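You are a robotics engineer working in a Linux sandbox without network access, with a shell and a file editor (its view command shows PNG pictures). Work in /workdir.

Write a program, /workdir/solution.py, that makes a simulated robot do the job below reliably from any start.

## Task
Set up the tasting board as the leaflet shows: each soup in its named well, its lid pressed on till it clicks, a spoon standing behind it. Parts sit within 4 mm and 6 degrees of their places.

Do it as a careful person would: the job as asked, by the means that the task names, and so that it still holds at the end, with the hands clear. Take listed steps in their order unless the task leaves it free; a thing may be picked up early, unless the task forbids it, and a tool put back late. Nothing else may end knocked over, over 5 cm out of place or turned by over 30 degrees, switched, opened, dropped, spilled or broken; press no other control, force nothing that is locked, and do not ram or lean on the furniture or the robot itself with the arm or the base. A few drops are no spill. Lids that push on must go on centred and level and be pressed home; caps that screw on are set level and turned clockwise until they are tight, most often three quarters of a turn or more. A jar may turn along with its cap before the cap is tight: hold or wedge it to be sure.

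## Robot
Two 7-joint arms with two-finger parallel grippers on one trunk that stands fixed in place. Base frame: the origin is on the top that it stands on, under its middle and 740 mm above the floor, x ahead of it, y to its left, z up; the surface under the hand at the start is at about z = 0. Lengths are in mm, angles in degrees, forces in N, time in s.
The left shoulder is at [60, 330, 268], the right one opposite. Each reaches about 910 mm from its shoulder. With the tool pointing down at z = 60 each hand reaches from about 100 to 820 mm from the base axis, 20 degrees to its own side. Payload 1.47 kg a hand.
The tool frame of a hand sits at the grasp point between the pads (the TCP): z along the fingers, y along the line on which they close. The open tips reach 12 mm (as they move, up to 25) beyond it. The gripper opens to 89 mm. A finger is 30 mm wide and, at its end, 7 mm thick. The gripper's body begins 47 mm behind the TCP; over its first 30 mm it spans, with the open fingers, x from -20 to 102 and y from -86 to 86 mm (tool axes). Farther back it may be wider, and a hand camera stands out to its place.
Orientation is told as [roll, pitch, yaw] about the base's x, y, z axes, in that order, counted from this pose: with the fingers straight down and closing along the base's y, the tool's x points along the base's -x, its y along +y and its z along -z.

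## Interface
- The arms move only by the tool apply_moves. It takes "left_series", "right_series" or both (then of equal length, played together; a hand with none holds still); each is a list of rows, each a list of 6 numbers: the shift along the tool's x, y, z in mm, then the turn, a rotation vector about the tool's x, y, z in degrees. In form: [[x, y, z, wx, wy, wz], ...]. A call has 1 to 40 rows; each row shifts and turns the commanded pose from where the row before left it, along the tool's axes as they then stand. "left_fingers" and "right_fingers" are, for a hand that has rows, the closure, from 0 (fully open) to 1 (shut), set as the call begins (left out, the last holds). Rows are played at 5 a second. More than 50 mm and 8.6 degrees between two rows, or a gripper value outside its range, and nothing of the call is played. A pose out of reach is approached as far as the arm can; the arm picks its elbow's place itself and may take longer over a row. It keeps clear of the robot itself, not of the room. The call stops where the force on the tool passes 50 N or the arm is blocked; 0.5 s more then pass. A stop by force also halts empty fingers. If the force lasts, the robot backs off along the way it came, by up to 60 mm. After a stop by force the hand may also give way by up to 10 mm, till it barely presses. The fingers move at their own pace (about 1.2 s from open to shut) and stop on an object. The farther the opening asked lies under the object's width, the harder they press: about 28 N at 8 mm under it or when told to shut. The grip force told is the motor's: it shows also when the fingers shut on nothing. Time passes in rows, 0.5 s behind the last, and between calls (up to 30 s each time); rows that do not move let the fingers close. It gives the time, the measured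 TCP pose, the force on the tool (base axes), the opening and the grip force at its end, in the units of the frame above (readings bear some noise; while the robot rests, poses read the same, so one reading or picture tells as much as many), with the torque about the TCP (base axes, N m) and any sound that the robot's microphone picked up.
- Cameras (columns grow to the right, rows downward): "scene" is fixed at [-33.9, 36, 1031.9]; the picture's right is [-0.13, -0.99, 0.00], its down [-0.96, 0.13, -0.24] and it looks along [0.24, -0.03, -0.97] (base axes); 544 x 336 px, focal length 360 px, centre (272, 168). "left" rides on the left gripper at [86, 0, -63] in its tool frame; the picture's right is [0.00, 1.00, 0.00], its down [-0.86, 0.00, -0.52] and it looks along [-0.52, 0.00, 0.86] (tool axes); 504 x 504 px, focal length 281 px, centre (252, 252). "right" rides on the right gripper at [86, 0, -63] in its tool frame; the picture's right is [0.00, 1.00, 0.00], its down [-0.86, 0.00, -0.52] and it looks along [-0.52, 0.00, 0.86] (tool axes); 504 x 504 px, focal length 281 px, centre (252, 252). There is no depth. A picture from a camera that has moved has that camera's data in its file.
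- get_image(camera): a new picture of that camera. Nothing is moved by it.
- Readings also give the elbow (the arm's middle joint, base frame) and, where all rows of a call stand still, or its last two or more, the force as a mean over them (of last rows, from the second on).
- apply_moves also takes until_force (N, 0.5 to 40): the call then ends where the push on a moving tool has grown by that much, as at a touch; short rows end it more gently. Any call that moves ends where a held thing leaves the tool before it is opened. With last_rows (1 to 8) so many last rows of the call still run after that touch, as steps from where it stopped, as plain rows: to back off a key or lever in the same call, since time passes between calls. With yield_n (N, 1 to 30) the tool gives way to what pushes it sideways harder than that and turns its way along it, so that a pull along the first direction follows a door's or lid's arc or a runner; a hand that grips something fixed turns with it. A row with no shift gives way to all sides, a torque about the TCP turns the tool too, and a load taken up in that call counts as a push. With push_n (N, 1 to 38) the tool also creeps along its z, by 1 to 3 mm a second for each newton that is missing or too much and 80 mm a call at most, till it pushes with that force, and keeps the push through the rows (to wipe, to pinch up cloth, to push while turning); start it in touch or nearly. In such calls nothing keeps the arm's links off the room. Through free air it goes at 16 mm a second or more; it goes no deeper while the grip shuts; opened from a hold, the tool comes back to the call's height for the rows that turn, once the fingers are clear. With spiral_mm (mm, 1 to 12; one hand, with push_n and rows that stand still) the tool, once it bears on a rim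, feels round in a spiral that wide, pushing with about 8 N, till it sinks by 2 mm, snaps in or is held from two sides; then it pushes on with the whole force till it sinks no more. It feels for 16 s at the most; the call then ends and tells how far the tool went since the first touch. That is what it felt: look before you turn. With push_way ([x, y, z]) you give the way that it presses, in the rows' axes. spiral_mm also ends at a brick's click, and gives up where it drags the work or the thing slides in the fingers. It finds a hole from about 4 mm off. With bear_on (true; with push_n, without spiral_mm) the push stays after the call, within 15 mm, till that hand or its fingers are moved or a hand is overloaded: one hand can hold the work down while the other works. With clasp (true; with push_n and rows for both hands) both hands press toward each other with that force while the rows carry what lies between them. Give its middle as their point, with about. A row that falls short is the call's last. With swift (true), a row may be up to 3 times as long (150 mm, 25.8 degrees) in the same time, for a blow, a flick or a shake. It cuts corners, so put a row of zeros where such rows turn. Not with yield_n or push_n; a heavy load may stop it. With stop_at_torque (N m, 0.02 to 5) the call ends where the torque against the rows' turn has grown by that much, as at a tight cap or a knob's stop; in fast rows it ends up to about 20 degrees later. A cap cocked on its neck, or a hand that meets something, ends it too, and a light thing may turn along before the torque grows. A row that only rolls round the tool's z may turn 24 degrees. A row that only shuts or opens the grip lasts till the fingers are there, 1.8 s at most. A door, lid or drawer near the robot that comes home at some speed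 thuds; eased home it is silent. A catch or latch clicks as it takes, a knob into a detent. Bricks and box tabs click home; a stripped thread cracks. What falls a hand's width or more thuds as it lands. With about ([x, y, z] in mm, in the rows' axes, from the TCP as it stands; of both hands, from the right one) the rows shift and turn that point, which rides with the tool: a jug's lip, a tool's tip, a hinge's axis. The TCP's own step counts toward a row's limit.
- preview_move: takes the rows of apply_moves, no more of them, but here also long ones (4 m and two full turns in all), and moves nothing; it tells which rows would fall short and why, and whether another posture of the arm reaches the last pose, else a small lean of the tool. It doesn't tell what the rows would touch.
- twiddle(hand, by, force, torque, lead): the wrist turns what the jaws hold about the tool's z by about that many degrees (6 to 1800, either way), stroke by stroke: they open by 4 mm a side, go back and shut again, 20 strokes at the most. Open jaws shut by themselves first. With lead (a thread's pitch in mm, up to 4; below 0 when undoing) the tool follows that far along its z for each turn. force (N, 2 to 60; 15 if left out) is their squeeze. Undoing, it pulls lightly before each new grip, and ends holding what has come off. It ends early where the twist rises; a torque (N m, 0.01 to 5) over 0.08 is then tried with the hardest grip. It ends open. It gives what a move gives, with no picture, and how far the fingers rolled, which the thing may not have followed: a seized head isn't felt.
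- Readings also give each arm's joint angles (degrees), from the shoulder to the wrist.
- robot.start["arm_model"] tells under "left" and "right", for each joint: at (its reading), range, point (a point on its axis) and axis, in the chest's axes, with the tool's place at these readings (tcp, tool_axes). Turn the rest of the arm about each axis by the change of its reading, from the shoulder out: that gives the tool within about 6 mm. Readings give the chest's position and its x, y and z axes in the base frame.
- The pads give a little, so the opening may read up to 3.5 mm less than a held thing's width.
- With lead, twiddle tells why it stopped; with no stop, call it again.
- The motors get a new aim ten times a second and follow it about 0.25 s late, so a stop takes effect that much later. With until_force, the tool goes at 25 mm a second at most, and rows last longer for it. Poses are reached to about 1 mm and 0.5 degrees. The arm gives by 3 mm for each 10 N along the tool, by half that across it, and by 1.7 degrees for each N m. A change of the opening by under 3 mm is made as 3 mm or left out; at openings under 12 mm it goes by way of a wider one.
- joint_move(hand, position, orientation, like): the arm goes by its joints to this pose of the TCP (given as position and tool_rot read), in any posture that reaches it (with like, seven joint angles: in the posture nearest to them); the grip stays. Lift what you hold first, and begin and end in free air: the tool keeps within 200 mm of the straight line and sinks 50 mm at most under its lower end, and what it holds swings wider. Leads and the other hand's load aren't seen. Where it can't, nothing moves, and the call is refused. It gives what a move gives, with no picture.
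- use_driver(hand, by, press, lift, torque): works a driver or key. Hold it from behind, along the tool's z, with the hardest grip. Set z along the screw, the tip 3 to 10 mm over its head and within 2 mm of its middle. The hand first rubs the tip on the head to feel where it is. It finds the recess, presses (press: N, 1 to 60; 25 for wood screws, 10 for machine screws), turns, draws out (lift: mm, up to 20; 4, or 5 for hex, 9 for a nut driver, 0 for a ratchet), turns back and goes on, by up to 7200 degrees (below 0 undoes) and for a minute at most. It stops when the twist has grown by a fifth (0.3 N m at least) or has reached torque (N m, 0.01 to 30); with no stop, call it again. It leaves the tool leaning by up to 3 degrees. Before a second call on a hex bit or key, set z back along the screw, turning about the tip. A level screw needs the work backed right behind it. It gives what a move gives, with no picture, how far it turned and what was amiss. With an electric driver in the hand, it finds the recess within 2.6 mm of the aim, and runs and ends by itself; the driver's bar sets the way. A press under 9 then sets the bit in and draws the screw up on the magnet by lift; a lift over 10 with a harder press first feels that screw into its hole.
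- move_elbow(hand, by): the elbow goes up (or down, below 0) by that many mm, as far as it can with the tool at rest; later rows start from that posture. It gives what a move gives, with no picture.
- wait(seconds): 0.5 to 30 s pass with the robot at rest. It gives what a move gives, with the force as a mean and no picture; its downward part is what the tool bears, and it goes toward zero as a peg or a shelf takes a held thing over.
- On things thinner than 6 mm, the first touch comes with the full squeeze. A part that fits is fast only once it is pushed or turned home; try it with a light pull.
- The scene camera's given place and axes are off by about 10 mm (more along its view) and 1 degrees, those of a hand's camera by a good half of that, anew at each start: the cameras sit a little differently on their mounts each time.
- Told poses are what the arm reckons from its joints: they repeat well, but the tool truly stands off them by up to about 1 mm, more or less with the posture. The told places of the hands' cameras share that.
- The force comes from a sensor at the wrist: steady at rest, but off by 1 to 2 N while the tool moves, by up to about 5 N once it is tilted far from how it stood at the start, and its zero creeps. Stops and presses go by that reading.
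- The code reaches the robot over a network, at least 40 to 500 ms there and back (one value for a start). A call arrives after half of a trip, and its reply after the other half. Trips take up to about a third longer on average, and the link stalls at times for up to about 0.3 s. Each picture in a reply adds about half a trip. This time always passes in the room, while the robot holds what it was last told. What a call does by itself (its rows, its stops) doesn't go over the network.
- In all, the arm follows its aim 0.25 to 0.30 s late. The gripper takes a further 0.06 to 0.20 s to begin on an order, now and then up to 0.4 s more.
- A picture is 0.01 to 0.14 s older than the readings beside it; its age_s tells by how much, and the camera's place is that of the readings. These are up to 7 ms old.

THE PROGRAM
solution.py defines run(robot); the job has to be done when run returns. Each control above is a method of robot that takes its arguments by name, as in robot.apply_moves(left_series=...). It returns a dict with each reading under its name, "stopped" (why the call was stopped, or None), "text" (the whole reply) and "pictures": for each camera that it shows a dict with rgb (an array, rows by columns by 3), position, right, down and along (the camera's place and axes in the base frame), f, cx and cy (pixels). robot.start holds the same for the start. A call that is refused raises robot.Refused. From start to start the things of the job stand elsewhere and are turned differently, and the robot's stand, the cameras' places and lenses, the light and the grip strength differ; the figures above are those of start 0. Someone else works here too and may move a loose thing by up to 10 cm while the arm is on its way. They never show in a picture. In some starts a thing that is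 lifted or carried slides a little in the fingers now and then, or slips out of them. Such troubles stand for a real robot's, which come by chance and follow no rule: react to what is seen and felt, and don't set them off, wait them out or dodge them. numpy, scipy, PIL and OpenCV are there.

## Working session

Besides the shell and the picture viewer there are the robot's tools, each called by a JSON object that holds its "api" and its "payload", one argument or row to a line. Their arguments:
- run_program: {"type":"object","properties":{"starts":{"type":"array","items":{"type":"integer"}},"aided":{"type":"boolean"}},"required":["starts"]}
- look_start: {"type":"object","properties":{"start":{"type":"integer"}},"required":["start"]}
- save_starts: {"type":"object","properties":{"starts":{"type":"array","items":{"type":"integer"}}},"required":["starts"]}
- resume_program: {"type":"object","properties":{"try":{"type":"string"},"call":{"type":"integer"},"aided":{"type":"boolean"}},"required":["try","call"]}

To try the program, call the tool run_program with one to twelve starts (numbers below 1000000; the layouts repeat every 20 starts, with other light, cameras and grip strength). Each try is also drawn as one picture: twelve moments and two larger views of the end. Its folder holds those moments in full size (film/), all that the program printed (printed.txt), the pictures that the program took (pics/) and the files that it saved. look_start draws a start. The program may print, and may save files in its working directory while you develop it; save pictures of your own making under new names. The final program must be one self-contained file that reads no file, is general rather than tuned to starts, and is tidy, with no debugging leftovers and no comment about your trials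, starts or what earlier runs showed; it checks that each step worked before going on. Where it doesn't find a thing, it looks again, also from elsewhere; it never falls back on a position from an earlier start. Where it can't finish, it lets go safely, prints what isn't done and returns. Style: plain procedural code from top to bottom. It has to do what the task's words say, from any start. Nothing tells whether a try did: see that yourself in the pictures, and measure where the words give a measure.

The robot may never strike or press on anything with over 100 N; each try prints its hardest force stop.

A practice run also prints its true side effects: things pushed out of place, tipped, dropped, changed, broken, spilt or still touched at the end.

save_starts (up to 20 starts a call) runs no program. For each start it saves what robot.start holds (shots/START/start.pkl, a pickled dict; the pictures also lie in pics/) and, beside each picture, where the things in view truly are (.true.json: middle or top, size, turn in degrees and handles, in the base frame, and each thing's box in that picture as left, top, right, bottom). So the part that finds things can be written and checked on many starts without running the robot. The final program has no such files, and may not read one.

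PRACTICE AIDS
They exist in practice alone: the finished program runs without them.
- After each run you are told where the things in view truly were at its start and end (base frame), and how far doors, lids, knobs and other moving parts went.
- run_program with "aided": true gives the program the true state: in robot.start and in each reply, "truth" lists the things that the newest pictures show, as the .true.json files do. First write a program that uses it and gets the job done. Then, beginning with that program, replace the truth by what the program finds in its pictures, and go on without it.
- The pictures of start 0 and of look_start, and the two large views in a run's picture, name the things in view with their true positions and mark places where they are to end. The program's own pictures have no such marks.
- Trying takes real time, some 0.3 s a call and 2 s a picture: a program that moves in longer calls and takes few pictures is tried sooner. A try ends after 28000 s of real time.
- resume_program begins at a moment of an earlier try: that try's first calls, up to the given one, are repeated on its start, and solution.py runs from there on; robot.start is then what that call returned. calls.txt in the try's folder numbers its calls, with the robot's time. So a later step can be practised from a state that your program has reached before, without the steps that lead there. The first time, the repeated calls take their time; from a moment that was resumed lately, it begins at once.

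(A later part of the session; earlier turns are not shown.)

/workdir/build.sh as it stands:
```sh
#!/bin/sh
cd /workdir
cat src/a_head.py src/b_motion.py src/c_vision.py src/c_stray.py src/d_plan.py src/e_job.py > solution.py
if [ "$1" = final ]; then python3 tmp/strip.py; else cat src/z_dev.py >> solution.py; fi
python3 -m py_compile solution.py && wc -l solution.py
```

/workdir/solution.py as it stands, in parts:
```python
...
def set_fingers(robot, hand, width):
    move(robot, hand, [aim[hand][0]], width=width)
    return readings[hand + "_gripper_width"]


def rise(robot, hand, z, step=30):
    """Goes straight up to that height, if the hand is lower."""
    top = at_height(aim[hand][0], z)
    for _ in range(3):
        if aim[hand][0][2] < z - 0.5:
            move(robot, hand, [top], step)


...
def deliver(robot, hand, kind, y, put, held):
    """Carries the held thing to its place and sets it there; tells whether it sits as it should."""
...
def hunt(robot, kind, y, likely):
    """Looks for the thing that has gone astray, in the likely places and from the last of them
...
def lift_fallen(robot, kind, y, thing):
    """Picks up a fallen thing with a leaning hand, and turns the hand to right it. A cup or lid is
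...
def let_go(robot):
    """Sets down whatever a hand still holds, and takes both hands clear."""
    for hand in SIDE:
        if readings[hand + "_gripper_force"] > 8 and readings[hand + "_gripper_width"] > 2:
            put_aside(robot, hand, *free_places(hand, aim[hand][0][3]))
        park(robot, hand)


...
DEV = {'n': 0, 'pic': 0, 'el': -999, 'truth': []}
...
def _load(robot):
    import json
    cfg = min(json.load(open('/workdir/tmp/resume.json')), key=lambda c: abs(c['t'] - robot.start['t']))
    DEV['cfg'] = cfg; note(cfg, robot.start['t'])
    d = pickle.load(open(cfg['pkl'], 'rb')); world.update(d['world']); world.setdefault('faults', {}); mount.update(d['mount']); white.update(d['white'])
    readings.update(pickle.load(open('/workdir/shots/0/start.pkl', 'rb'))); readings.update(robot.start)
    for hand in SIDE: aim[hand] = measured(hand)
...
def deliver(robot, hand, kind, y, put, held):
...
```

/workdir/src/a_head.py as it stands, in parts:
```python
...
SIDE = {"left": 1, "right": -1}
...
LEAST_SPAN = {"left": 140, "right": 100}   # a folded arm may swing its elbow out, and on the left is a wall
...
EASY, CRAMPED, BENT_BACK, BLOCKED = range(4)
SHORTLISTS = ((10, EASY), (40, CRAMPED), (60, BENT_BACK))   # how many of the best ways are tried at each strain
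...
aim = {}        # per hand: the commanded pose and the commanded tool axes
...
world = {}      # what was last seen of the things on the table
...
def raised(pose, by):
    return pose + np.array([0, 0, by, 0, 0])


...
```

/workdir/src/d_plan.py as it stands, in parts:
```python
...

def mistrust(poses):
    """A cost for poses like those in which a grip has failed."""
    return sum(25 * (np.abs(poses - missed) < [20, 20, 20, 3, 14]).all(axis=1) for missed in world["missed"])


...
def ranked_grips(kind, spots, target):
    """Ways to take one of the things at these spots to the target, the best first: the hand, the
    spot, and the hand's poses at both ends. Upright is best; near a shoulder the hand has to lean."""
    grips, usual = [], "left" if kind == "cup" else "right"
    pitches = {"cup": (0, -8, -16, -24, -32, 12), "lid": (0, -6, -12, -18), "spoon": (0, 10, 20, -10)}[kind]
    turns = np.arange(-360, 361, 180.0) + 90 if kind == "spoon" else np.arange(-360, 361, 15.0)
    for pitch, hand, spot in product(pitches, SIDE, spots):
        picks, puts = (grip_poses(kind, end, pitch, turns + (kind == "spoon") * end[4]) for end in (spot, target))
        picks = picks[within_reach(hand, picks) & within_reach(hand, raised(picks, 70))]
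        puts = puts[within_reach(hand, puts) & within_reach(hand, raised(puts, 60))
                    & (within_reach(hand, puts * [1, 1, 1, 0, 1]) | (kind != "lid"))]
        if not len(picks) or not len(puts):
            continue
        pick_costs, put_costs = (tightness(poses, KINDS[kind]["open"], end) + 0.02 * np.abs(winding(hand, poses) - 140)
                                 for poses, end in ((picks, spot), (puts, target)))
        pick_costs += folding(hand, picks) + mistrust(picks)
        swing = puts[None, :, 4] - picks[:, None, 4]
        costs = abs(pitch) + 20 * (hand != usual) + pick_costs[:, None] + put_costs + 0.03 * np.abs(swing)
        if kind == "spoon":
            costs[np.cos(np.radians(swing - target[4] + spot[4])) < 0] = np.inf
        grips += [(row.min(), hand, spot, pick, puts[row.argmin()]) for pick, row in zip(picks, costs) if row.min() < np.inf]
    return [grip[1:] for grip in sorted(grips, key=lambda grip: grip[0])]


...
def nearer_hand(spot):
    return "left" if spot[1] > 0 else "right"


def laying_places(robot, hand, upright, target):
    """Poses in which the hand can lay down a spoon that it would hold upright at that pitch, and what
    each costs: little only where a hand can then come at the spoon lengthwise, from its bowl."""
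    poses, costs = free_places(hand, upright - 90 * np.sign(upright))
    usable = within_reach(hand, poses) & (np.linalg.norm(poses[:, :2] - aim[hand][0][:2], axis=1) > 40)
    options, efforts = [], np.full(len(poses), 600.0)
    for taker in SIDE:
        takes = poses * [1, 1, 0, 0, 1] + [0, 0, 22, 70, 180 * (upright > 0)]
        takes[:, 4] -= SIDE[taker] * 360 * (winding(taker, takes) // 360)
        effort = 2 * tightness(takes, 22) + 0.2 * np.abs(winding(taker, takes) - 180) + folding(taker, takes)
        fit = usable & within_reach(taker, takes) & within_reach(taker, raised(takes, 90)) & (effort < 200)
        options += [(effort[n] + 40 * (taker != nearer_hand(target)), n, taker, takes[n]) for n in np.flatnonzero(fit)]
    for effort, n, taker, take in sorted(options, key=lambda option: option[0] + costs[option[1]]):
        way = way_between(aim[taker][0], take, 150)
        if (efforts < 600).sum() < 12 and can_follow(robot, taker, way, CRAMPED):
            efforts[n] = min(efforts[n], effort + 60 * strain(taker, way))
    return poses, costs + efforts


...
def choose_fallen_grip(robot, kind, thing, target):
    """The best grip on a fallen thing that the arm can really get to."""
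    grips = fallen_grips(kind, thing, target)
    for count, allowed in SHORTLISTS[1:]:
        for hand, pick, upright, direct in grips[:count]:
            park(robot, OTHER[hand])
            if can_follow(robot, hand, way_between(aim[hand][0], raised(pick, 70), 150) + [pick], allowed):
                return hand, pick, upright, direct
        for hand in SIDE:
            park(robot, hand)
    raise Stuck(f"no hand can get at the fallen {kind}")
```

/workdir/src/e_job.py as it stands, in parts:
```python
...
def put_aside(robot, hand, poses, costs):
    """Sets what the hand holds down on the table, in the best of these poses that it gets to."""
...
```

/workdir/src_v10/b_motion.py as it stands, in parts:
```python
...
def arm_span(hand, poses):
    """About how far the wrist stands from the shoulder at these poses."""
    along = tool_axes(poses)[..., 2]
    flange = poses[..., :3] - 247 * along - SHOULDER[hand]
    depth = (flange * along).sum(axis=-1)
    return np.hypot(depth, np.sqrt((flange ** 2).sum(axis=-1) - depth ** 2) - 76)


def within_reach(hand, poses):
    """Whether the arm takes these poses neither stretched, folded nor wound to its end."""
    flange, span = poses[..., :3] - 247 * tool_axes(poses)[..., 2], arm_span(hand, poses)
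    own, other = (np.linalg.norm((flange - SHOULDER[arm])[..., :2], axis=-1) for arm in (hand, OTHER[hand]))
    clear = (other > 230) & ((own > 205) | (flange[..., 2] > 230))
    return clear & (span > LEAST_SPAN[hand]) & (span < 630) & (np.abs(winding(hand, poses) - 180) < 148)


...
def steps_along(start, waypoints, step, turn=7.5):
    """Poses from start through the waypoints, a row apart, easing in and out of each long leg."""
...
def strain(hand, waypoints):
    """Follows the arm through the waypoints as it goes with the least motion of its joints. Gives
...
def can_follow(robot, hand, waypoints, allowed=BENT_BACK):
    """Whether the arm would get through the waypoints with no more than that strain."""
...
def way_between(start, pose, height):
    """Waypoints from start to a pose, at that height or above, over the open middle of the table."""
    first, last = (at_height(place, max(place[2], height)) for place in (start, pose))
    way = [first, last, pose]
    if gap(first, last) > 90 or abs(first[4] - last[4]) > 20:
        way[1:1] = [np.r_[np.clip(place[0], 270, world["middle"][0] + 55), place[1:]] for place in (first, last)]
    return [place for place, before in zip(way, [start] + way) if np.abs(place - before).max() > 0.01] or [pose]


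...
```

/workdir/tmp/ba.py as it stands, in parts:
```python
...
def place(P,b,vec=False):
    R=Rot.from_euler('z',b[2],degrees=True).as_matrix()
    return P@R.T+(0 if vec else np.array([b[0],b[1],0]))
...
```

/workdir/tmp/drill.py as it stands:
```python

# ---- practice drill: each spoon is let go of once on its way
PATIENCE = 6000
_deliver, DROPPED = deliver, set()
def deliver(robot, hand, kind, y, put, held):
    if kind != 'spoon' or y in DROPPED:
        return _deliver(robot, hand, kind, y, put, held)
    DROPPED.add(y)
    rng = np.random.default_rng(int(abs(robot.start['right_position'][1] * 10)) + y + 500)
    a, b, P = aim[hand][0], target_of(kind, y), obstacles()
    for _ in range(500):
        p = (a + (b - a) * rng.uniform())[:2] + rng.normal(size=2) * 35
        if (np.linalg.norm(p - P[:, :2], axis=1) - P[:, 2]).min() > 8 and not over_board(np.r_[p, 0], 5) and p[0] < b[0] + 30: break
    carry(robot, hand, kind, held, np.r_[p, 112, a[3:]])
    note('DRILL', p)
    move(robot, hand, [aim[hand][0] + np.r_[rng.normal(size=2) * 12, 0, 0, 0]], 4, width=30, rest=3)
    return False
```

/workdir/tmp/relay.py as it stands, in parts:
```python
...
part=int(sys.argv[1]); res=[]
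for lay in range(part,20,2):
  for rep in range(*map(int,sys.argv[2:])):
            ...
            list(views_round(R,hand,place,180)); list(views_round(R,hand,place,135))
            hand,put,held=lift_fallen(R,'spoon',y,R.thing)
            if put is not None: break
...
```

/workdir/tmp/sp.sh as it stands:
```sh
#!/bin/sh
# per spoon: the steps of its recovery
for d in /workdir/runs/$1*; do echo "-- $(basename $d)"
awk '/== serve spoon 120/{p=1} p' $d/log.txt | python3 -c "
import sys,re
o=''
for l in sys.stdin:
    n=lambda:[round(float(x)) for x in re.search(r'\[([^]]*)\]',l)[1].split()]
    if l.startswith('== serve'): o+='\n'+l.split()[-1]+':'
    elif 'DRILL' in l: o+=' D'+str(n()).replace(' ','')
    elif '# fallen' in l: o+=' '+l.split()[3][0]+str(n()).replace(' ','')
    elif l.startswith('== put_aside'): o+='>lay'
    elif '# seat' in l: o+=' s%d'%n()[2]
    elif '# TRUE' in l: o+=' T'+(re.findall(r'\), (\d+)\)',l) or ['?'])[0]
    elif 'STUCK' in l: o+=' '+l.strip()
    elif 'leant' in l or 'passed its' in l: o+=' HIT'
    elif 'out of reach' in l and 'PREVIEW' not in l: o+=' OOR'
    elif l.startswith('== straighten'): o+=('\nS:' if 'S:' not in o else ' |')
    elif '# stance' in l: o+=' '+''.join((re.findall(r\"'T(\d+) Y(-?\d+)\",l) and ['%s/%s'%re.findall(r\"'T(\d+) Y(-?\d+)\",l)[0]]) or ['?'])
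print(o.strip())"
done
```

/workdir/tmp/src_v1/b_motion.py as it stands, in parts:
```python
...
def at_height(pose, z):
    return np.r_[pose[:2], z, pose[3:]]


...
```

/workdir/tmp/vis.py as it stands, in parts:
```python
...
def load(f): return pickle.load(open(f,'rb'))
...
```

```bash
cd /workdir && cp -r src src_v11a && python3 - <<'E'
import sys
sys.path.insert(0,'tmp'); from ed import *
sub('d_plan.py','''def mistrust(poses):
    """A cost for poses like those in which a grip has failed."""
    return sum(25 * (np.abs(poses - missed) < [20, 20, 20, 3, 14]).all(axis=1) for missed in world["missed"])''',
'''def mistrust(poses, near=(20, 20, 20, 3, 14)):
    """A cost for poses near those in which a grip has failed."""
    return sum(25 * (np.abs(poses - missed) < near).all(axis=1) for missed in world["missed"])''')
sub('d_plan.py','''    usable = within_reach(hand, poses) & (np.linalg.norm(poses[:, :2] - aim[hand][0][:2], axis=1) > 40)
    options, efforts = [], np.full(len(poses), 600.0)''','''    costs += 6 * mistrust(poses, (90, 90, 40, 90, 45))
    options, efforts = [], np.full(len(poses), 600.0)''')
sub('d_plan.py','''        fit = usable & within_reach(taker, takes) & within_reach(taker, raised(takes, 90)) & (effort < 200)
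        options += [(effort[n] + 40 * (taker != nearer_hand(target)), n, taker, takes[n]) for n in np.flatnonzero(fit)]''',
'''        usable = within_reach(hand, poses) & within_reach(taker, takes) & within_reach(taker, raised(takes, 90)) & (effort < 200)
        options += [(effort[n] + 40 * (taker != nearer_hand(target)), n, taker, takes[n]) for n in np.flatnonzero(usable)]''')
sub('d_plan.py','''        if (efforts < 600).sum() < 12 and can_follow(robot, taker, way, CRAMPED):
            efforts[n] = min(efforts[n], effort + 60 * strain(taker, way))''',
'''        if (efforts < 600).sum() < 12 and strain(taker, way) <= CRAMPED and (taker != hand or can_follow(robot, hand, way)):
            efforts[n] = min(efforts[n], effort + 60 * strain(taker, way))''')
sub('d_plan.py','''    for count, allowed in SHORTLISTS[1:]:
        for hand, pick, upright, direct in grips[:count]:''','''    for count, allowed in ((1, CRAMPED), *SHORTLISTS[1:]):
        for hand, pick, upright, direct in grips[:count]:''')
sub('e_job.py','''    if kind == "spoon":
        put_aside(robot, hand, *laying_places(robot, hand, upright, target))''','''    if kind == "spoon":
        world["missed"].append(pick)
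        put_aside(robot, hand, *laying_places(robot, hand, upright, target))''')
E
cat tmp/resume.json; cat src/dev2.py; sed -n 575,588p runs/061_start125/log.txt | cut -c1-200; grep -n "" runs/061_start125/calls.txt | sed -n 462,470p | cut -c1-200
```

```text
[{"pkl": "/workdir/runs/016_start6/r107.pkl", "t": 192.2, "kind": "lid", "seed": 2}, {"pkl": "/workdir/runs/016_start17/r104.pkl", "t": 147.5, "kind": "lid", "seed": 3}, {"pkl": "/workdir/runs/016_start15/l034.pkl", "t": 59.1, "kind": "cup", "seed": 4}, {"pkl": "/workdir/runs/016_start0/l031.pkl", "t": 49.4, "kind": "cup", "seed": 5}, {"pkl": "/workdir/runs/016_start10/r210.pkl", "t": 328.5, "kind": "spoon", "seed": 6}, {"pkl": "/workdir/runs/016_start15/r207.pkl", "t": 307.7, "kind": "spoon", "seed": 7}, {"pkl": "/workdir/runs/016_start10/r109.pkl", "t": 171.2, "kind": "lid", "seed": 1}, {"pkl": "/workdir/runs/027_start15/r303.pkl", "t": 812.0, "kind": "spoon"}, {"pkl": "/workdir/runs/038_start15/r307.pkl", "t": 448.1, "kind": "spoon", "seed": 1}, {"pkl": "/workdir/runs/040_start35/l155.pkl", "t": 254.5, "kind": "cup"}, {"pkl": "/workdir/runs/043_start52/r224.pkl", "t": 366.8, "hand": "right"}, {"pkl": "/workdir/runs/043_start52/r273.pkl", "t": 441.7, "hand": "right"}, {"pkl": "/workdir/runs/043_start52/l407.pkl", "t": 730.7, "hand": "left"}, {"pkl": "/workdir/runs/043_start45/r104.pkl", "t": 184.7, "flip": 1}, {"pkl": "/workdir/runs/042_start40/r108.pkl", "t": 154.4, "flip": 2}]LOG=open('log.txt','w')
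def show(h,tag=''):
    r=readings
    print(h[0],tag,file=LOG,flush=True,*(r[h+'_position'],r[h+'_tool_rot'],'q',[round(a) for a in r[h+'_joint angles']],'el',r[h+'_elbow'],'t',r['t'],[l for l in r['text'].split('\n') if not l.startswith(('left_','right_','chest','t:','left joints','right joints','stops so','head'))] or ''))
def run(robot):
    readings.update(robot.start)
    for h in SIDE: aim[h]=measured(h)
    for h in SIDE: go_home(robot,h)
    h='right'
    for az in (0,45):
      for r in (110,135,160,190):
        c=SHOULDER[h]+r*np.array([np.cos(np.radians(az)),np.sin(np.radians(az))])
        for dy in (-180,-140,-100):
            out=[]
            for pitch in (0,-8,-16,-24):
                P=steps_along(aim[h][0],[[*(c+[100,0]),200,pitch,az+dy],[*c,120,pitch,az+dy],[*c,34,pitch,az+dy]],150)
                t=robot.preview_move(right_series=rows_for(h,P))['text']
                out.append((pitch,len(P),t[:330]))
            print(az,r,dy,file=LOG)
            for o in out: print('    ',*o,file=LOG)
   # located [ 321.  -252.3    3.5   88.6 -168.3] 0.99
461 r apply {'right_fingers': 0.0} [320.4, -253.0, 134.6] [0.1, 0.1, 71.7] F [0.4, -0.2, 0.3] w 88.8 q [-26, -44, 44, 161, 34, 58, 98] t 904.4 
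462 r PIC spoon d[0.6, -1.0, -131.6] z[-1.0, 7.0] yaw102.0 tilt90
463 r apply {'right_fingers': 0.0} [320.7, -252.0, 135.0] [0.0, 0.1, 151.7] F [0.2, -0.1, 0.3] w 88.8 q [-10, -37, 28, 162, 20, 53, 29] t 908.5 
464 r PIC spoon d[0.3, -2.0, -132.0] z[-1.0, 7.0] yaw102.0 tilt90
465 r apply {'right_fingers': 0.0} [320.7, -252.3, 134.7] [0.1, 0.2, -123.3] F [0.3, 0.0, 0.4] w 88.8 q [7, -34, 10, 163, 8, 50, -46] t 912.6 
466 r PIC spoon d[0.3, -1.7, -131.7] z[-1.0, 7.0] yaw102.0 tilt90
467 r apply {'right_fingers': 0.0} [320.8, -252.3, 135.1] [-0.1, 0.0, -38.3] F [0.4, -0.4, 0.3] w 88.8 q [24, -33, -8, 163, -6, 50, -121] t 916.9 
468 r PIC spoon d[0.2, -1.7, -132.1] z[-1.0, 7.0] yaw102.0 tilt90
   # located [ 321.  -252.2    3.3   88.5 -168.3] 0.99
   # TRUE [(array([ 0. , -1.8, -0.3]), 90)]
== lift_fallen spoon -40
   # fallen grip right [ 323.9 -251.6   25.     0.  -168.3] -88.48
470 r apply {'right_fingers': 0.75} [323.7, -251.0, 95.0] [-0.1, 0.0, -168.3] F [0.5, -0.1, 0.4] w 21.6 q [-3, -27, 22, 165, 16, 41, -6] t 925.0 
462:462 904.8 s get_image
463:463 908.5 s apply_moves
464:464 908.8 s get_image
465:465 912.6 s apply_moves
466:466 913.0 s get_image
467:467 916.9 s apply_moves
468:468 917.4 s get_image
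469:469 919.4 s preview_move
470:470 925.0 s apply_moves
```

```bash
cd /workdir/tmp && (timeout 560 python3 relay.py 0 0 6 > r0.txt 2>&1 & timeout 560 python3 relay.py 1 0 6 > r1.txt 2>&1; wait); cat r0.txt r1.txt
```

```text
2 0 target [417. 162.] relays 3 [[427, -169, -139], [433, -177, -139], [347, -298, 90], [345, -311, 88]] 13
part 0 (array([0, 1, 2, 3]), array([19, 39,  1,  1]))
part 1 (array([0, 1, 2]), array([15, 41,  4]))
```

```bash
cd /workdir && python3 - <<'E'
import json
c=json.load(open('tmp/resume.json')); c.append({"pkl":"/workdir/runs/061_start125/r468.pkl","t":917.4,"y":-40,"hand":"right"}); json.dump(c,open('tmp/resume.json','w'))
E
cat > tmp/res_spoon.py <<'E'

PATIENCE = 6000
def _run(robot):
    _load(robot)
    kind, y = 'spoon', DEV['cfg']['y']
    last = aim[DEV['cfg']['hand']][0]
    for _ in range(7):
        fallen = hunt(robot, kind, y, [last])
        hand, put, held = lift_fallen(robot, kind, y, fallen)
        if put is not None and deliver(robot, hand, kind, y, put, held): break
        last = aim[hand][0]
        set_fingers(robot, hand, 30); rise(robot, hand, 180)
    let_go(robot)
E
./build.sh && cat tmp/res_spoon.py >> solution.py
```

```text
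1616 solution.py
```

{"api": "resume_program", "payload": {
  "try": "061_start125",
  "call": 468,
  "aided": true
}}

```text
start 125: the program ran to its end; ended at 1301 s after 240 calls; force stops 0; side effects: none; picture: runs/062_start125/film.png
truly, at the start (base frame, mm): tomato soup sample middle [269.0, 285.0, 23.0], turned 123.0 degrees; split pea soup sample middle [447.0, 307.0, 23.0], turned 159.0 degrees; corn soup sample middle [422.0, 444.0, 23.0], turned 9.0 degrees; black bean soup sample middle [280.0, 382.0, 23.0], turned -34.0 degrees; tasting spoon middle [428.0, -200.0, 52.0], turned -84.0 degrees; tasting spoon middle [433.0, -244.0, 52.0], turned -84.0 degrees; tasting spoon middle [438.0, -287.0, 52.0], turned -84.0 degrees; tasting spoon middle [442.0, -331.0, 52.0], turned -84.0 degrees; dome lid middle [233.0, -108.0, 9.0], turned 77.0 degrees; dome lid middle [180.0, -285.0, 9.0], turned 76.0 degrees; dome lid middle [342.0, -205.0, 9.0], turned 116.0 degrees; dome lid middle [321.0, -307.0, 9.0], turned 72.0 degrees; spoon block middle [435.0, -265.0, 11.0], turned -84.0 degrees; leaflet middle [611.0, 26.0, 133.0], turned -94.0 degrees; tasting board middle [369.0, 42.0, 12.0], turned -90.0 degrees; spoon carton middle [683.0, -258.0, 58.0], turned -88.0 degrees
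truly, at the end (base frame, mm): tomato soup sample middle [369.0, 163.0, 32.0], turned -176.0 degrees; split pea soup sample middle [369.0, 83.0, 32.0], turned 160.0 degrees; corn soup sample middle [369.0, 3.0, 32.0], turned 9.0 degrees; black bean soup sample middle [369.0, -77.0, 32.0], turned -94.0 degrees; tasting spoon middle [414.0, 158.0, 54.0], turned 135.0 degrees; tasting spoon middle [418.0, 82.0, 55.0], turned 9.0 degrees; tasting spoon middle [420.0, 0.0, 55.0], turned 22.0 degrees; tasting spoon middle [442.0, -331.0, 52.0], turned -84.0 degrees; dome lid middle [369.0, 83.0, 57.0], turned 17.0 degrees; dome lid middle [369.0, -77.0, 57.0], turned 121.0 degrees; dome lid middle [369.0, 3.0, 57.0], turned 55.0 degrees; dome lid middle [369.0, 163.0, 57.0], turned 71.0 degrees; spoon block middle [435.0, -265.0, 11.0], turned -84.0 degrees; spoon carton middle [677.0, -378.0, 58.0], turned -89.0 degrees; napkin carton middle [677.0, 462.0, 58.0], turned -92.0 degrees; spoon carton middle [677.0, -318.0, 58.0], turned -92.0 degrees
elbow 202 done 10 {}
```

```bash
cd /workdir && grep -n "STUCK\|TRUE\|fallen grip\|== put_aside\|== deliver\|seat" runs/062_start125/log.txt | cut -c1-150; grep -c PREVIEW runs/062_start125/log.txt; grep -n PREVIEW runs/062_start125/log.txt | cut -c1-120 | tail -12
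```

```text
24:   # TRUE [(array([-0.2, -1.7, -0.2]), 90)]
26:   # fallen grip right [ 324.1 -251.7   25.     0.  -168.3] -88.16
41:== put_aside right
70:   # TRUE [(array([-0.1, -1.7,  0. ]), 90)]
76:   # fallen grip right [ 310.2 -253.3   25.     0.  -223.7] -89.53
97:== put_aside right
126:   # TRUE [(array([-0.1, -2.4, -0.3]), 90)]
132:   # fallen grip right [ 310.1 -374.4   25.     0.  -250.9] -90.1
185:== put_aside right
214:   # TRUE [(array([-1.2, -0.4, -0.5]), 90)]
216:   # fallen grip right [ 349.9 -386.1   25.5   60.   -69. ] -29.06
226:== deliver right spoon -40
241:   # seat [  0.3   0.3 -14.2  -0.   -0.1]
66
173:171 r PREVIEW right hand would fall short: row 3, 4, 5, 6 (row 3: joint 2, 4 at its end (1 is at the shoulder); shor
174:172 r PREVIEW right hand would fall short: row 3, 4, 5, 6 (row 3: joint 2, 4 at its end (1 is at the shoulder); shor
175:173 r PREVIEW right hand would fall short: row 5 (row 5: the arm would meet the robot's body; short by 8.0 mm and 0.
176:174 r PREVIEW right hand would fall short: row 3, 4, 5 (row 3: joint 2, 4 at its end (1 is at the shoulder); short b
177:176 r PREVIEW right hand would fall short: row 4, 5, 6 (row 4: joint 2, 4 at its end (1 is at the shoulder); short b
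178:177 r PREVIEW right hand would fall short: row 3, 4, 5 (row 3: joint 2, 4 at its end (1 is at the shoulder); short b
179:178 r PREVIEW right hand would fall short: row 3, 4, 5 (row 3: joint 2, 4 at its end (1 is at the shoulder); short b
180:179 r PREVIEW right hand would fall short: row 3, 4, 5, 6 (row 3: joint 2, 4 at its end (1 is at the shoulder); shor
181:180 r PREVIEW right hand would fall short: row 4, 5, 6 (row 4: joint 2, 4 at its end (1 is at the shoulder); short b
182:181 r PREVIEW right hand would fall short: row 3, 4, 5, 6 (row 3: joint 2, 4 at its end (1 is at the shoulder); shor
183:183 r PREVIEW right hand would fall short: row 3, 4, 5, 6 (row 3: joint 2, 4 at its end (1 is at the shoulder); shor
184:185 r PREVIEW right hand would fall short: row 4, 5 (row 4: joint 2, 4 at its end (1 is at the shoulder); short by 2
```

```bash
cd /workdir && python3 - <<'E'
import sys
sys.path.insert(0,'tmp'); from ed import *
sub('b_motion.py','''    """Waypoints from start to a pose, at that height or above, over the open middle of the table."""
''','''    """Waypoints from start to a pose, at that height or above, over the open middle of the table.
    A hand that leans far goes upright on the way, or the arm would fold as it turns."""
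''')
sub('b_motion.py','''        way[1:1] = [np.r_[np.clip(place[0], 270, world["middle"][0] + 55), place[1:]] for place in (first, last)]''',
'''        way[1:1] = [np.array([np.clip(x, 270, world["middle"][0] + 55), y, z, pitch * (abs(pitch) < 35), yaw])
                    for x, y, z, pitch, yaw in (first, last)]''')
E
cd tmp && (timeout 560 python3 relay.py 0 0 6 > r0.txt 2>&1 & timeout 560 python3 relay.py 1 0 6 > r1.txt 2>&1; wait); cat r0.txt r1.txt; cd /workdir; ./build.sh && cat tmp/res_spoon.py >> solution.py
```

```text
2 0 target [417. 162.] relays 3 [[427, -169, -139], [433, -177, -139], [181, -6, -76], [381, 342, 120]] 14
part 0 (array([0, 1, 3]), array([20, 39,  1]))
7 5 target [468.  32.] relays 3 [[417, -222, 107], [330, 258, -148], [325, 272, -152], [448, 431, 157]] 16
19 1 target [419.  83.] relays 3 [[453, -30, 100], [205, -106, 88], [194, -111, 87], [182, -117, 87]] 16
19 3 target [419. -77.] relays 4 [[446, -177, 122], [407, -209, -142], [168, 17, -78], [204, -95, -77], [174, 22, -77]] 19
part 1 (array([0, 1, 2, 3, 4]), array([13, 36,  8,  2,  1]))
1618 solution.py
```

{"api": "resume_program", "payload": {
  "try": "061_start125",
  "call": 468,
  "aided": true
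}}

```text
start 125: the program ran to its end; ended at 1105 s after 86 calls; force stops 0; side effects: none; picture: runs/063_start125/film.png
truly, at the start (base frame, mm): tomato soup sample middle [269.0, 285.0, 23.0], turned 123.0 degrees; split pea soup sample middle [447.0, 307.0, 23.0], turned 159.0 degrees; corn soup sample middle [422.0, 444.0, 23.0], turned 9.0 degrees; black bean soup sample middle [280.0, 382.0, 23.0], turned -34.0 degrees; tasting spoon middle [428.0, -200.0, 52.0], turned -84.0 degrees; tasting spoon middle [433.0, -244.0, 52.0], turned -84.0 degrees; tasting spoon middle [438.0, -287.0, 52.0], turned -84.0 degrees; tasting spoon middle [442.0, -331.0, 52.0], turned -84.0 degrees; dome lid middle [233.0, -108.0, 9.0], turned 77.0 degrees; dome lid middle [180.0, -285.0, 9.0], turned 76.0 degrees; dome lid middle [342.0, -205.0, 9.0], turned 116.0 degrees; dome lid middle [321.0, -307.0, 9.0], turned 72.0 degrees; spoon block middle [435.0, -265.0, 11.0], turned -84.0 degrees; leaflet middle [611.0, 26.0, 133.0], turned -94.0 degrees; tasting board middle [369.0, 42.0, 12.0], turned -90.0 degrees; spoon carton middle [683.0, -258.0, 58.0], turned -88.0 degrees
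truly, at the end (base frame, mm): tomato soup sample middle [369.0, 163.0, 32.0], turned -176.0 degrees; split pea soup sample middle [369.0, 83.0, 32.0], turned 160.0 degrees; corn soup sample middle [369.0, 3.0, 32.0], turned 9.0 degrees; black bean soup sample middle [369.0, -77.0, 32.0], turned -94.0 degrees; tasting spoon middle [414.0, 158.0, 54.0], turned 135.0 degrees; tasting spoon middle [418.0, 82.0, 55.0], turned 9.0 degrees; tasting spoon middle [423.0, 6.0, 54.0], turned 31.0 degrees; tasting spoon middle [442.0, -331.0, 52.0], turned -84.0 degrees; dome lid middle [369.0, 83.0, 57.0], turned 17.0 degrees; dome lid middle [369.0, -77.0, 57.0], turned 121.0 degrees; dome lid middle [369.0, 3.0, 57.0], turned 55.0 degrees; dome lid middle [369.0, 163.0, 57.0], turned 71.0 degrees; spoon block middle [435.0, -265.0, 11.0], turned -84.0 degrees; napkin carton middle [677.0, 462.0, 58.0], turned -92.0 degrees; spoon carton middle [677.0, -378.0, 58.0], turned -89.0 degrees; spoon carton middle [677.0, -318.0, 58.0], turned -92.0 degrees
elbow 202 done 10 {}
```

```bash
cd /workdir/tmp && sed -e 's/^for lay in range(part,20,2):/for lay,rep in eval(sys.argv[2]):/' -e 's/^  for rep in range.*/  if 1:/' -e "s/^            hand,put,held=lift_fallen/            G=fallen_grips('spoon',R.thing,target_of('spoon',y)); print(lay,rep,trail[-1],'hunt',hand,[(i,g[0][0],g[1].round().tolist(),strain(g[0],way_between(aim[g[0]][0],raised(g[1],70),150)+[g[1]])) for i,g in enumerate(G[:40]) if g[3] or i==0][:4])\n            hand,put,held=lift_fallen/" relay.py > relay2.py && python3 relay2.py 0 "[(19,1),(19,3),(7,5),(2,0)]" 2>&1 | cut -c1-330
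```

```text
19 1 [453, -30, 100] hunt right [(0, 'r', [459.0, -59.0, 25.0, 0.0, -80.0], 0)]
19 1 [205, -106, 88] hunt right [(0, 'l', [205.0, -96.0, 25.0, 60.0, 88.0], 0), (1, 'l', [206.0, -92.0, 22.0, 70.0, 88.0], 3)]
19 1 [194, -111, 87] hunt left [(0, 'l', [194.0, -97.0, 22.0, 70.0, 87.0], 3), (1, 'l', [194.0, -100.0, 25.0, 60.0, 87.0], 0)]
19 1 [182, -117, 87] hunt left [(0, 'l', [183.0, -107.0, 25.0, 60.0, 87.0], 3), (1, 'l', [183.0, -103.0, 22.0, 70.0, 87.0], 3)]
19 1 target [419.  83.] relays 3 [[453, -30, 100], [205, -106, 88], [194, -111, 87], [182, -117, 87]] 13
19 3 [446, -177, 122] hunt right [(0, 'r', [448.0, -179.0, 25.0, 0.0, -238.0], 0)]
19 3 [407, -209, -142] hunt right [(0, 'r', [410.0, -207.0, 25.0, 0.0, -142.0], 0)]
19 3 [168, 17, -78] hunt right [(0, 'l', [168.0, 20.0, 25.0, 0.0, 102.0], np.int64(1))]
19 3 [204, -95, -77] hunt left [(0, 'r', [203.0, -92.0, 25.0, 0.0, -77.0], 0)]
19 3 [174, 22, -77] hunt right [(0, 'r', [176.0, 12.0, 25.0, 60.0, -77.0], 0)]
19 3 target [419. -77.] relays 4 [[446, -177, 122], [407, -209, -142], [168, 17, -78], [204, -95, -77], [174, 22, -77]] 16
7 5 [417, -222, 107] hunt right [(0, 'r', [420.0, -233.0, 27.0, 10.0, -253.0], 0)]
7 5 [330, 258, -148] hunt left [(0, 'l', [318.0, 250.0, 22.0, 70.0, 212.0], np.int64(1))]
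7 5 [325, 272, -152] hunt left [(0, 'l', [327.0, 274.0, 25.0, 0.0, 208.0], np.int64(1))]
7 5 [448, 431, 157] hunt left [(0, 'l', [438.0, 435.0, 25.0, 60.0, 157.0], 0), (1, 'l', [435.0, 436.0, 22.0, 70.0, 157.0], 3)]
7 5 target [468.  32.] relays 3 [[417, -222, 107], [330, 258, -148], [325, 272, -152], [448, 431, 157]] 13
2 0 [427, -169, -139] hunt right [(0, 'l', [456.0, -144.0, 27.0, -10.0, 41.0], 0)]
2 0 [433, -177, -139] hunt right [(0, 'r', [459.0, -155.0, 29.0, 20.0, -139.0], 0)]
2 0 [181, -6, -76] hunt right [(0, 'l', [181.0, -3.0, 25.0, 0.0, 104.0], 3)]
2 0 [381, 342, 120] hunt left [(0, 'l', [375.0, 351.0, 25.0, 60.0, 120.0], np.int64(1)), (1, 'l', [374.0, 354.0, 22.0, 70.0, 120.0], np.int64(1))]
2 0 target [417. 162.] relays 3 [[427, -169, -139], [433, -177, -139], [181, -6, -76], [381, 342, 120]] 13
part 0 (array([3, 4]), array([3, 1]))
```

```bash
cd /workdir && python3 - <<'E'
import sys
sys.path.insert(0,'tmp'); from ed import *
sub('b_motion.py','''    A hand that leans far goes upright on the way, or the arm would fold as it turns."""''','''    A hand that leans far goes upright on the way, if the arm would else fold as it turns."""''')
sub('b_motion.py','''        way[1:1] = [np.array([np.clip(x, 270, world["middle"][0] + 55), y, z, pitch * (abs(pitch) < 35), yaw])
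                    for x, y, z, pitch, yaw in (first, last)]''','''        over = np.array([np.r_[np.clip(place[0], 270, world["middle"][0] + 55), place[1:]] for place in (first, last)])
        if any(arm_span(hand, np.linspace(*over, 12)).min() < LEAST_SPAN[hand] for hand in SIDE):
            over[np.abs(over[:, 3]) > 35, 3] = 0
        way[1:1] = over''')
E
cd tmp && python3 - <<'E'
from off import *
world['middle']=np.array([369.,42])
for a in ([350,-400,330,0,-90],[310,-253,135,0,-55],[310,-253,135,0,-305]):
  for b in ([310,-253,92,70,-224],[310,-335,92,60,-242],[310,-374,92,60,-251]):
    a=np.array(a,float);b=np.array(b,float)
    w=way_between(a,b,150); P=steps_along(a,w,20)
    o=np.array([at_height(a,max(a[2],150)),at_height(b,150)])
    print(a,b,'straight',arm_span('right',np.linspace(*o,12)).min().round(),'now',arm_span('right',P).min().round(),[x[3] for x in w])
E
(timeout 500 python3 relay.py 0 0 6 > r0.txt 2>&1 & timeout 500 python3 relay.py 1 0 6 > r1.txt 2>&1; wait); cat r0.txt r1.txt
```

```text
[ 350. -400.  330.    0.  -90.] [ 310. -253.   92.   70. -224.] straight 52.0 now 170.0 [np.float64(0.0), np.float64(70.0), np.float64(70.0)]
[ 350. -400.  330.    0.  -90.] [ 310. -335.   92.   60. -242.] straight 80.0 now 162.0 [np.float64(0.0), np.float64(60.0), np.float64(60.0)]
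[ 350. -400.  330.    0.  -90.] [ 310. -374.   92.   60. -251.] straight 82.0 now 165.0 [np.float64(0.0), np.float64(60.0), np.float64(60.0)]
[ 310. -253.  135.    0.  -55.] [ 310. -253.   92.   70. -224.] straight 31.0 now 170.0 [np.float64(0.0), np.float64(0.0), np.float64(70.0), np.float64(70.0)]
[ 310. -253.  135.    0.  -55.] [ 310. -335.   92.   60. -242.] straight 38.0 now 162.0 [np.float64(0.0), np.float64(0.0), np.float64(60.0), np.float64(60.0)]
[ 310. -253.  135.    0.  -55.] [ 310. -374.   92.   60. -251.] straight 38.0 now 165.0 [np.float64(0.0), np.float64(0.0), np.float64(60.0), np.float64(60.0)]
[ 310. -253.  135.    0. -305.] [ 310. -253.   92.   70. -224.] straight 185.0 now 185.0 [np.float64(0.0), np.float64(70.0), np.float64(70.0)]
[ 310. -253.  135.    0. -305.] [ 310. -335.   92.   60. -242.] straight 168.0 now 167.0 [np.float64(0.0), np.float64(60.0), np.float64(60.0)]
[ 310. -253.  135.    0. -305.] [ 310. -374.   92.   60. -251.] straight 170.0 now 169.0 [np.float64(0.0), np.float64(60.0), np.float64(60.0)]
2 0 target [417. 162.] relays 3 [[427, -169, -139], [433, -177, -139], [347, -298, 90], [345, -311, 88]] 14
part 0 (array([0, 1, 2, 3]), array([19, 39,  1,  1]))
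15 2 target [417. -98.] relays 3 [[490, -272, 116], [384, 253, -152], [380, 266, -152], [375, 324, -94]] 9
part 1 (array([0, 1, 2, 3]), array([15, 41,  3,  1]))
```

```bash
cd /workdir && ./build.sh && cat tmp/drill.py >> solution.py
```

```text
1620 solution.py
```

{"api": "run_program", "payload": {
  "starts": [127,128],
  "aided": true
}}

```text
start 127: the program ran to its end; ended at 2685 s after 1501 calls; force stops 0; side effects: pressed on wallx+ with the arm or base; picture: runs/064_start127/film.png
truly, at the start (base frame, mm): tomato soup sample middle [216.0, 283.0, 23.0], turned -92.0 degrees; split pea soup sample middle [202.0, -17.0, 23.0], turned -46.0 degrees; corn soup sample middle [360.0, 258.0, 23.0], turned -37.0 degrees; black bean soup sample middle [455.0, 291.0, 23.0], turned 171.0 degrees; tasting spoon middle [504.0, -210.0, 52.0], turned -85.0 degrees; tasting spoon middle [508.0, -254.0, 52.0], turned -85.0 degrees; tasting spoon middle [512.0, -297.0, 52.0], turned -85.0 degrees; tasting spoon middle [516.0, -341.0, 52.0], turned -85.0 degrees; dome lid middle [277.0, -171.0, 9.0], turned 71.0 degrees; dome lid middle [284.0, -274.0, 9.0], turned 69.0 degrees; dome lid middle [401.0, -270.0, 9.0], turned 87.0 degrees; dome lid middle [369.0, -376.0, 9.0], turned 159.0 degrees; spoon block middle [510.0, -275.0, 11.0], turned -85.0 degrees; tasting board middle [419.0, -8.0, 12.0], turned -90.0 degrees; leaflet middle [663.0, -24.0, 133.0], turned -92.0 degrees; spoon carton middle [733.0, -308.0, 58.0], turned -88.0 degrees
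truly, at the end (base frame, mm): tomato soup sample middle [419.0, 112.0, 32.0], turned -33.0 degrees; split pea soup sample middle [418.0, 33.0, 32.0], turned -46.0 degrees; corn soup sample middle [419.0, -47.0, 32.0], turned -37.0 degrees; black bean soup sample middle [418.0, -128.0, 32.0], turned 169.0 degrees; tasting spoon middle [468.0, 113.0, 55.0], turned -29.0 degrees; tasting spoon middle [473.0, 34.0, 55.0], turned -135.0 degrees; tasting spoon middle [386.0, -188.0, 3.0], turned -83.0 degrees; tasting spoon middle [-14.0, -579.0, -4.0], turned -56.0 degrees; dome lid middle [418.0, 33.0, 57.0], turned 26.0 degrees; dome lid middle [418.0, -128.0, 57.0], turned 157.0 degrees; dome lid middle [419.0, -47.0, 57.0], turned 43.0 degrees; dome lid middle [419.0, 112.0, 57.0], turned 157.0 degrees; spoon block middle [510.0, -275.0, 11.0], turned -84.0 degrees
                                                                      ~~~~^^^^^^^^^^^^^^^^^^^^^^^^^^^^^^^
  File "solution.py", line 209, in move
    reply = robot.apply_moves(**rows_for(hand, part), **options)
  File "solution.py", line 1588, in call
    if DEV['n'] > 1500: raise SystemError('too many calls')
                        ^^^^^^^^^^^^^^^^^^^^^^^^^^^^^^^^^^^
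SystemError: too many calls

elbow 494 done 10 {('spoon', -120): 'the spoon would not go into its place'}

start 128: the program ran to its end; ended at 1359 s after 706 calls; force stops 0; side effects: none; picture: runs/064_start128/film.png
truly, at the start (base frame, mm): tomato soup sample middle [219.0, 148.0, 23.0], turned -96.0 degrees; split pea soup sample middle [279.0, 486.0, 23.0], turned 144.0 degrees; corn soup sample middle [357.0, 335.0, 23.0], turned -116.0 degrees; black bean soup sample middle [196.0, 237.0, 23.0], turned -28.0 degrees; tasting spoon middle [636.0, -140.0, 52.0], turned -115.0 degrees; tasting spoon middle [618.0, -180.0, 52.0], turned -115.0 degrees; tasting spoon middle [600.0, -220.0, 52.0], turned -115.0 degrees; tasting spoon middle [581.0, -260.0, 52.0], turned -115.0 degrees; dome lid middle [195.0, -90.0, 9.0], turned 74.0 degrees; dome lid middle [196.0, -174.0, 9.0], turned 78.0 degrees; dome lid middle [432.0, -131.0, 9.0], turned 126.0 degrees; dome lid middle [324.0, -257.0, 9.0], turned 12.0 degrees; leaflet middle [616.0, 133.0, 133.0], turned -89.0 degrees; tasting board middle [419.0, 92.0, 12.0], turned -90.0 degrees
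truly, at the end (base frame, mm): tomato soup sample middle [419.0, 213.0, 32.0], turned -55.0 degrees; split pea soup sample middle [418.0, 133.0, 32.0], turned 144.0 degrees; corn soup sample middle [418.0, 53.0, 32.0], turned -116.0 degrees; black bean soup sample middle [418.0, -27.0, 32.0], turned -28.0 degrees; tasting spoon middle [467.0, -28.0, 55.0], turned -90.0 degrees; tasting spoon middle [469.0, 50.0, 55.0], turned -91.0 degrees; tasting spoon middle [468.0, 133.0, 55.0], turned -90.0 degrees; dome lid middle [419.0, 213.0, 57.0], turned 74.0 degrees; dome lid middle [418.0, -27.0, 57.0], turned 103.0 degrees; dome lid middle [418.0, 53.0, 57.0], turned 126.0 degrees; dome lid middle [418.0, 133.0, 57.0], turned 11.0 degrees; tasting board middle [419.0, 92.0, 12.0], turned -90.0 degrees; leaflet middle [616.0, 133.0, 133.0], turned -89.0 degrees; spoon block middle [609.0, -200.0, 11.0], turned -115.0 degrees
Not done: the spoon for the tomato well: the spoon that went astray cannot be found
elbow 400 done 11 {('spoon', 120): 'the spoon that went astray cannot be found'}
```

```bash
cd /workdir && sh tmp/sp.sh 064 | cut -c1-900; cat > tmp/spt.py <<'E'
import pickle,glob,os,sys
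fs=sorted(glob.glob(sys.argv[1]+'/[lr][0-9]*.pkl'),key=lambda f:int(os.path.basename(f)[1:-4]))
seen=[]
import numpy as np
for f in fs:
    n=int(os.path.basename(f)[1:-4])
    if int(sys.argv[2])<n<int(sys.argv[3]):
        d=pickle.load(open(f,'rb'))
        for t in d['truth'] or []:
            if t['name']=='tasting spoon':
                if all(np.linalg.norm(np.array(t['centre'])-s)>4 for s in seen):
                    seen.append(np.array(t['centre'])); print(os.path.basename(f),d['r']['t'],t['centre'],t['tilt'],t['yaw'],t['foot_top_z'])
E
python3 tmp/spt.py runs/064_start128 200 300; grep -n -A4 -B3 DRILL runs/064_start128/log.txt | head -12 | cut -c1-250
```

```text
-- 064_start127
120: D[492,32] T0 l[488,31,57,0,174] T83 l[520,42,27,10,6]>lay T90 l[438,267,25,60,138] s-14
40: D[492,-100] T0 l[492,-99,58,20,8] T89 r[502,-102,50,10,-194]>lay T90 l[284,234,25,60,217] HIT HIT OOR T90 l[282,231,22,70,217] HIT OOR HIT HIT OOR T90 l[285,234,25,60,217] HIT OOR T90 l[281,231,22,70,217] HIT OOR T90 l[284,234,25,60,217] HIT OOR T90 l[281,231,22,70,216] HIT OOR T90 l[295,242,25,0,217]>lay T90 # STUCK the spoon would not go into its place
-40: D[442,-180] T90 l[387,-187,28,-30,7] T90 r[380,-189,28,-10,-173] T90 l[378,-188,27,-10,187] T90 l[380,-189,27,10,7] T90 l[393,-187,28,-20,7] T90 r[388,-188,25,0,-173] T90 l[387,-187,28,-30,7] T90 l[388,-188,25,0,187] T90 l[388,-188,25,0,7] T90 # STUCK the spoon would not go into its place
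-120: D[477,-312] T90 r[378,-188,26,-10,-172] T90 r[383,-187,27,-20,-173] T90 r[395,-186,27,10,-173] T90 l[378,-188,26,-10,187] T90 l[384,-188,28,-20,187] T90 l[380,-188,27,10,7] T90 l[384,-188,28,20,7] T90 l[393,-187,28,-20,7] T90 l[397,-187,27,10,187] T90 # STUCK the spoon would not go into its place
40: T90 l[439,300,24,60,145] s-14
-40: T90 r[388,-188,25,0,-173] T90 l[395,-186,27,-10,7] T90 l[388,-188,28,-30,7] T90 l[388,-188,25,0,187] T90 l[389,-188,24,0,7] T90 l[415,-184,30,-30,7] T90 r[383,-188,28,-20,-173] T90 r[378,-188,26,-10,-172]
-- 064_start128
120: D[496,4] # STUCK the spoon that went astray cannot be found
40: D[496,14] T0 l[495,17,58,10,3] s-14
-40: D[496,-33] T0 l[496,-32,58,10,7] s-14
-120: D[462,-91] T0 r[463,-95,57,30,-75] s-14
120: # STUCK the spoon that went astray cannot be found
S: 3/102 7/7 0/7 0/0 | 4/97 4/3 3/3 2/-1 | 0/257 0/-9 1/0 | 0/0 | 2/-1 | 1/0
r207.pkl 322.7 [636.0, -140.0, 52.0] 0 -115.0 [6.0, 97.0]
r207.pkl 322.7 [618.0, -180.0, 52.0] 0 -115.0 [6.0, 97.0]
r207.pkl 322.7 [600.0, -220.0, 52.0] 0 -115.0 [6.0, 97.0]
r207.pkl 322.7 [581.0, -260.0, 52.0] 0 -115.0 [6.0, 97.0]
r219.pkl 343.6 [488.0, 80.0, -4.0] 40 -95.0 [-46.0, 37.0]
l223.pkl 353.2 [484.0, 264.0, -4.0] 40 -92.0 [-46.0, 37.0]
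l225.pkl 357.0 [472.0, 333.0, -4.0] 40 -92.0 [-46.0, 37.0]
l227.pkl 360.7 [460.0, 402.0, -4.0] 40 -92.0 [-46.0, 37.0]
l229.pkl 364.2 [448.0, 468.0, -4.0] 40 -92.0 [-46.0, 37.0]
l231.pkl 369.6 [430.0, 569.0, -4.0] 40 -92.0 [-46.0, 37.0]
l233.pkl 373.5 [417.0, 642.0, -4.0] 40 -92.0 [-46.0, 37.0]
l235.pkl 377.6 [372.0, 661.0, -4.0] 39 -87.0 [-45.0, 37.0]
l237.pkl 381.7 [293.0, 657.0, -4.0] 40 -77.0 [-44.0, 35.0]
l239.pkl 386.4 [207.0, 656.0, -4.0] 40 -74.0 [-44.0, 35.0]
l241.pkl 390.5 [130.0, 656.0, -4.0] 40 -73.0 [-44.0, 35.0]
l243.pkl 394.6 [52.0, 656.0, -4.0] 40 -73.0 [-44.0, 35.0]
l245.pkl 398.6 [17.0, 650.0, -11.0] 54 -88.0 [-40.0, 19.0]
l247.pkl 404.2 [21.0, 650.0, -12.0] 50 -90.0 [-44.0, 20.0]
296-212 r apply {'right_fingers': 1.0} [582.0, -261.4, 79.4] [0.1, -0.2, 65.7] F [0.2, 0.0, -0.4] w 5.9 q [-13, 24, 22, 114, -12, 44, 130] t 329.5 
297-213 r apply  [582.8, -261.3, 150.7] [0.1, -0.2, 65.7] F [0.1, 0.0, -0.6] w 5.9 q [-14, 17, 23, 110, -8, 54, 127] t 332.2 
298-214 r apply  [495.4, 3.2, 112.1] [-0.1, -0.2, 65.6] F [-0.2, -0.1, -0.3] w 5.9 q [7, 26, 34, 107, -18, 52, 164] t 336.1 
299:   # DRILL [495.6   4.4]
300-215 r apply {'right_fingers': 0.66} [483.5, 16.5, 112.1] [-0.1, -0.2, 65.6] F [-0.1, -0.2, -0.4] w 30.1 q [9, 26, 34, 108, -18, 52, 166] t 338.3 
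301-216 r apply {'right_fingers': 0.66} [483.5, 16.5, 112.0] [-0.1, -0.2, 65.6] F [0.0, -0.3, -0.3] w 30.1 q [9, 26, 34, 108, -18, 52, 166] t 339.2 
302-217 r apply  [483.2, 16.7, 180.6] [-0.1, -0.2, 65.6] F [0.0, 0.0, -0.4] w 30.1 q [6, 21, 38, 103, -15, 61, 164] t 340.9 
303-== hunt spoon 120
--
437-333 r apply {'right_fingers': 1.0} [599.2, -224.0, 82.4] [0.0, 0.0, 65.7] F [0.0, -0.4, -0.3] w 5.6 q [-26, 33, 42, 107, -28, 51, 144] t 606.8 
438-334 r apply  [599.0, -223.0, 152.0] [0.0, -0.1, 65.7] F [0.0, 0.0, -0.7] w 5.6 q [-29, 27, 47, 104, -22, 59, 141] t 609.6 
439-335 r apply  [495.5, 15.3, 113.2] [0.0, 0.0, 65.7] F [-0.3, 0.2, 0.1] w 5.6 q [-2, 32, 47, 104, -28, 56, 171] t 613.2 
```

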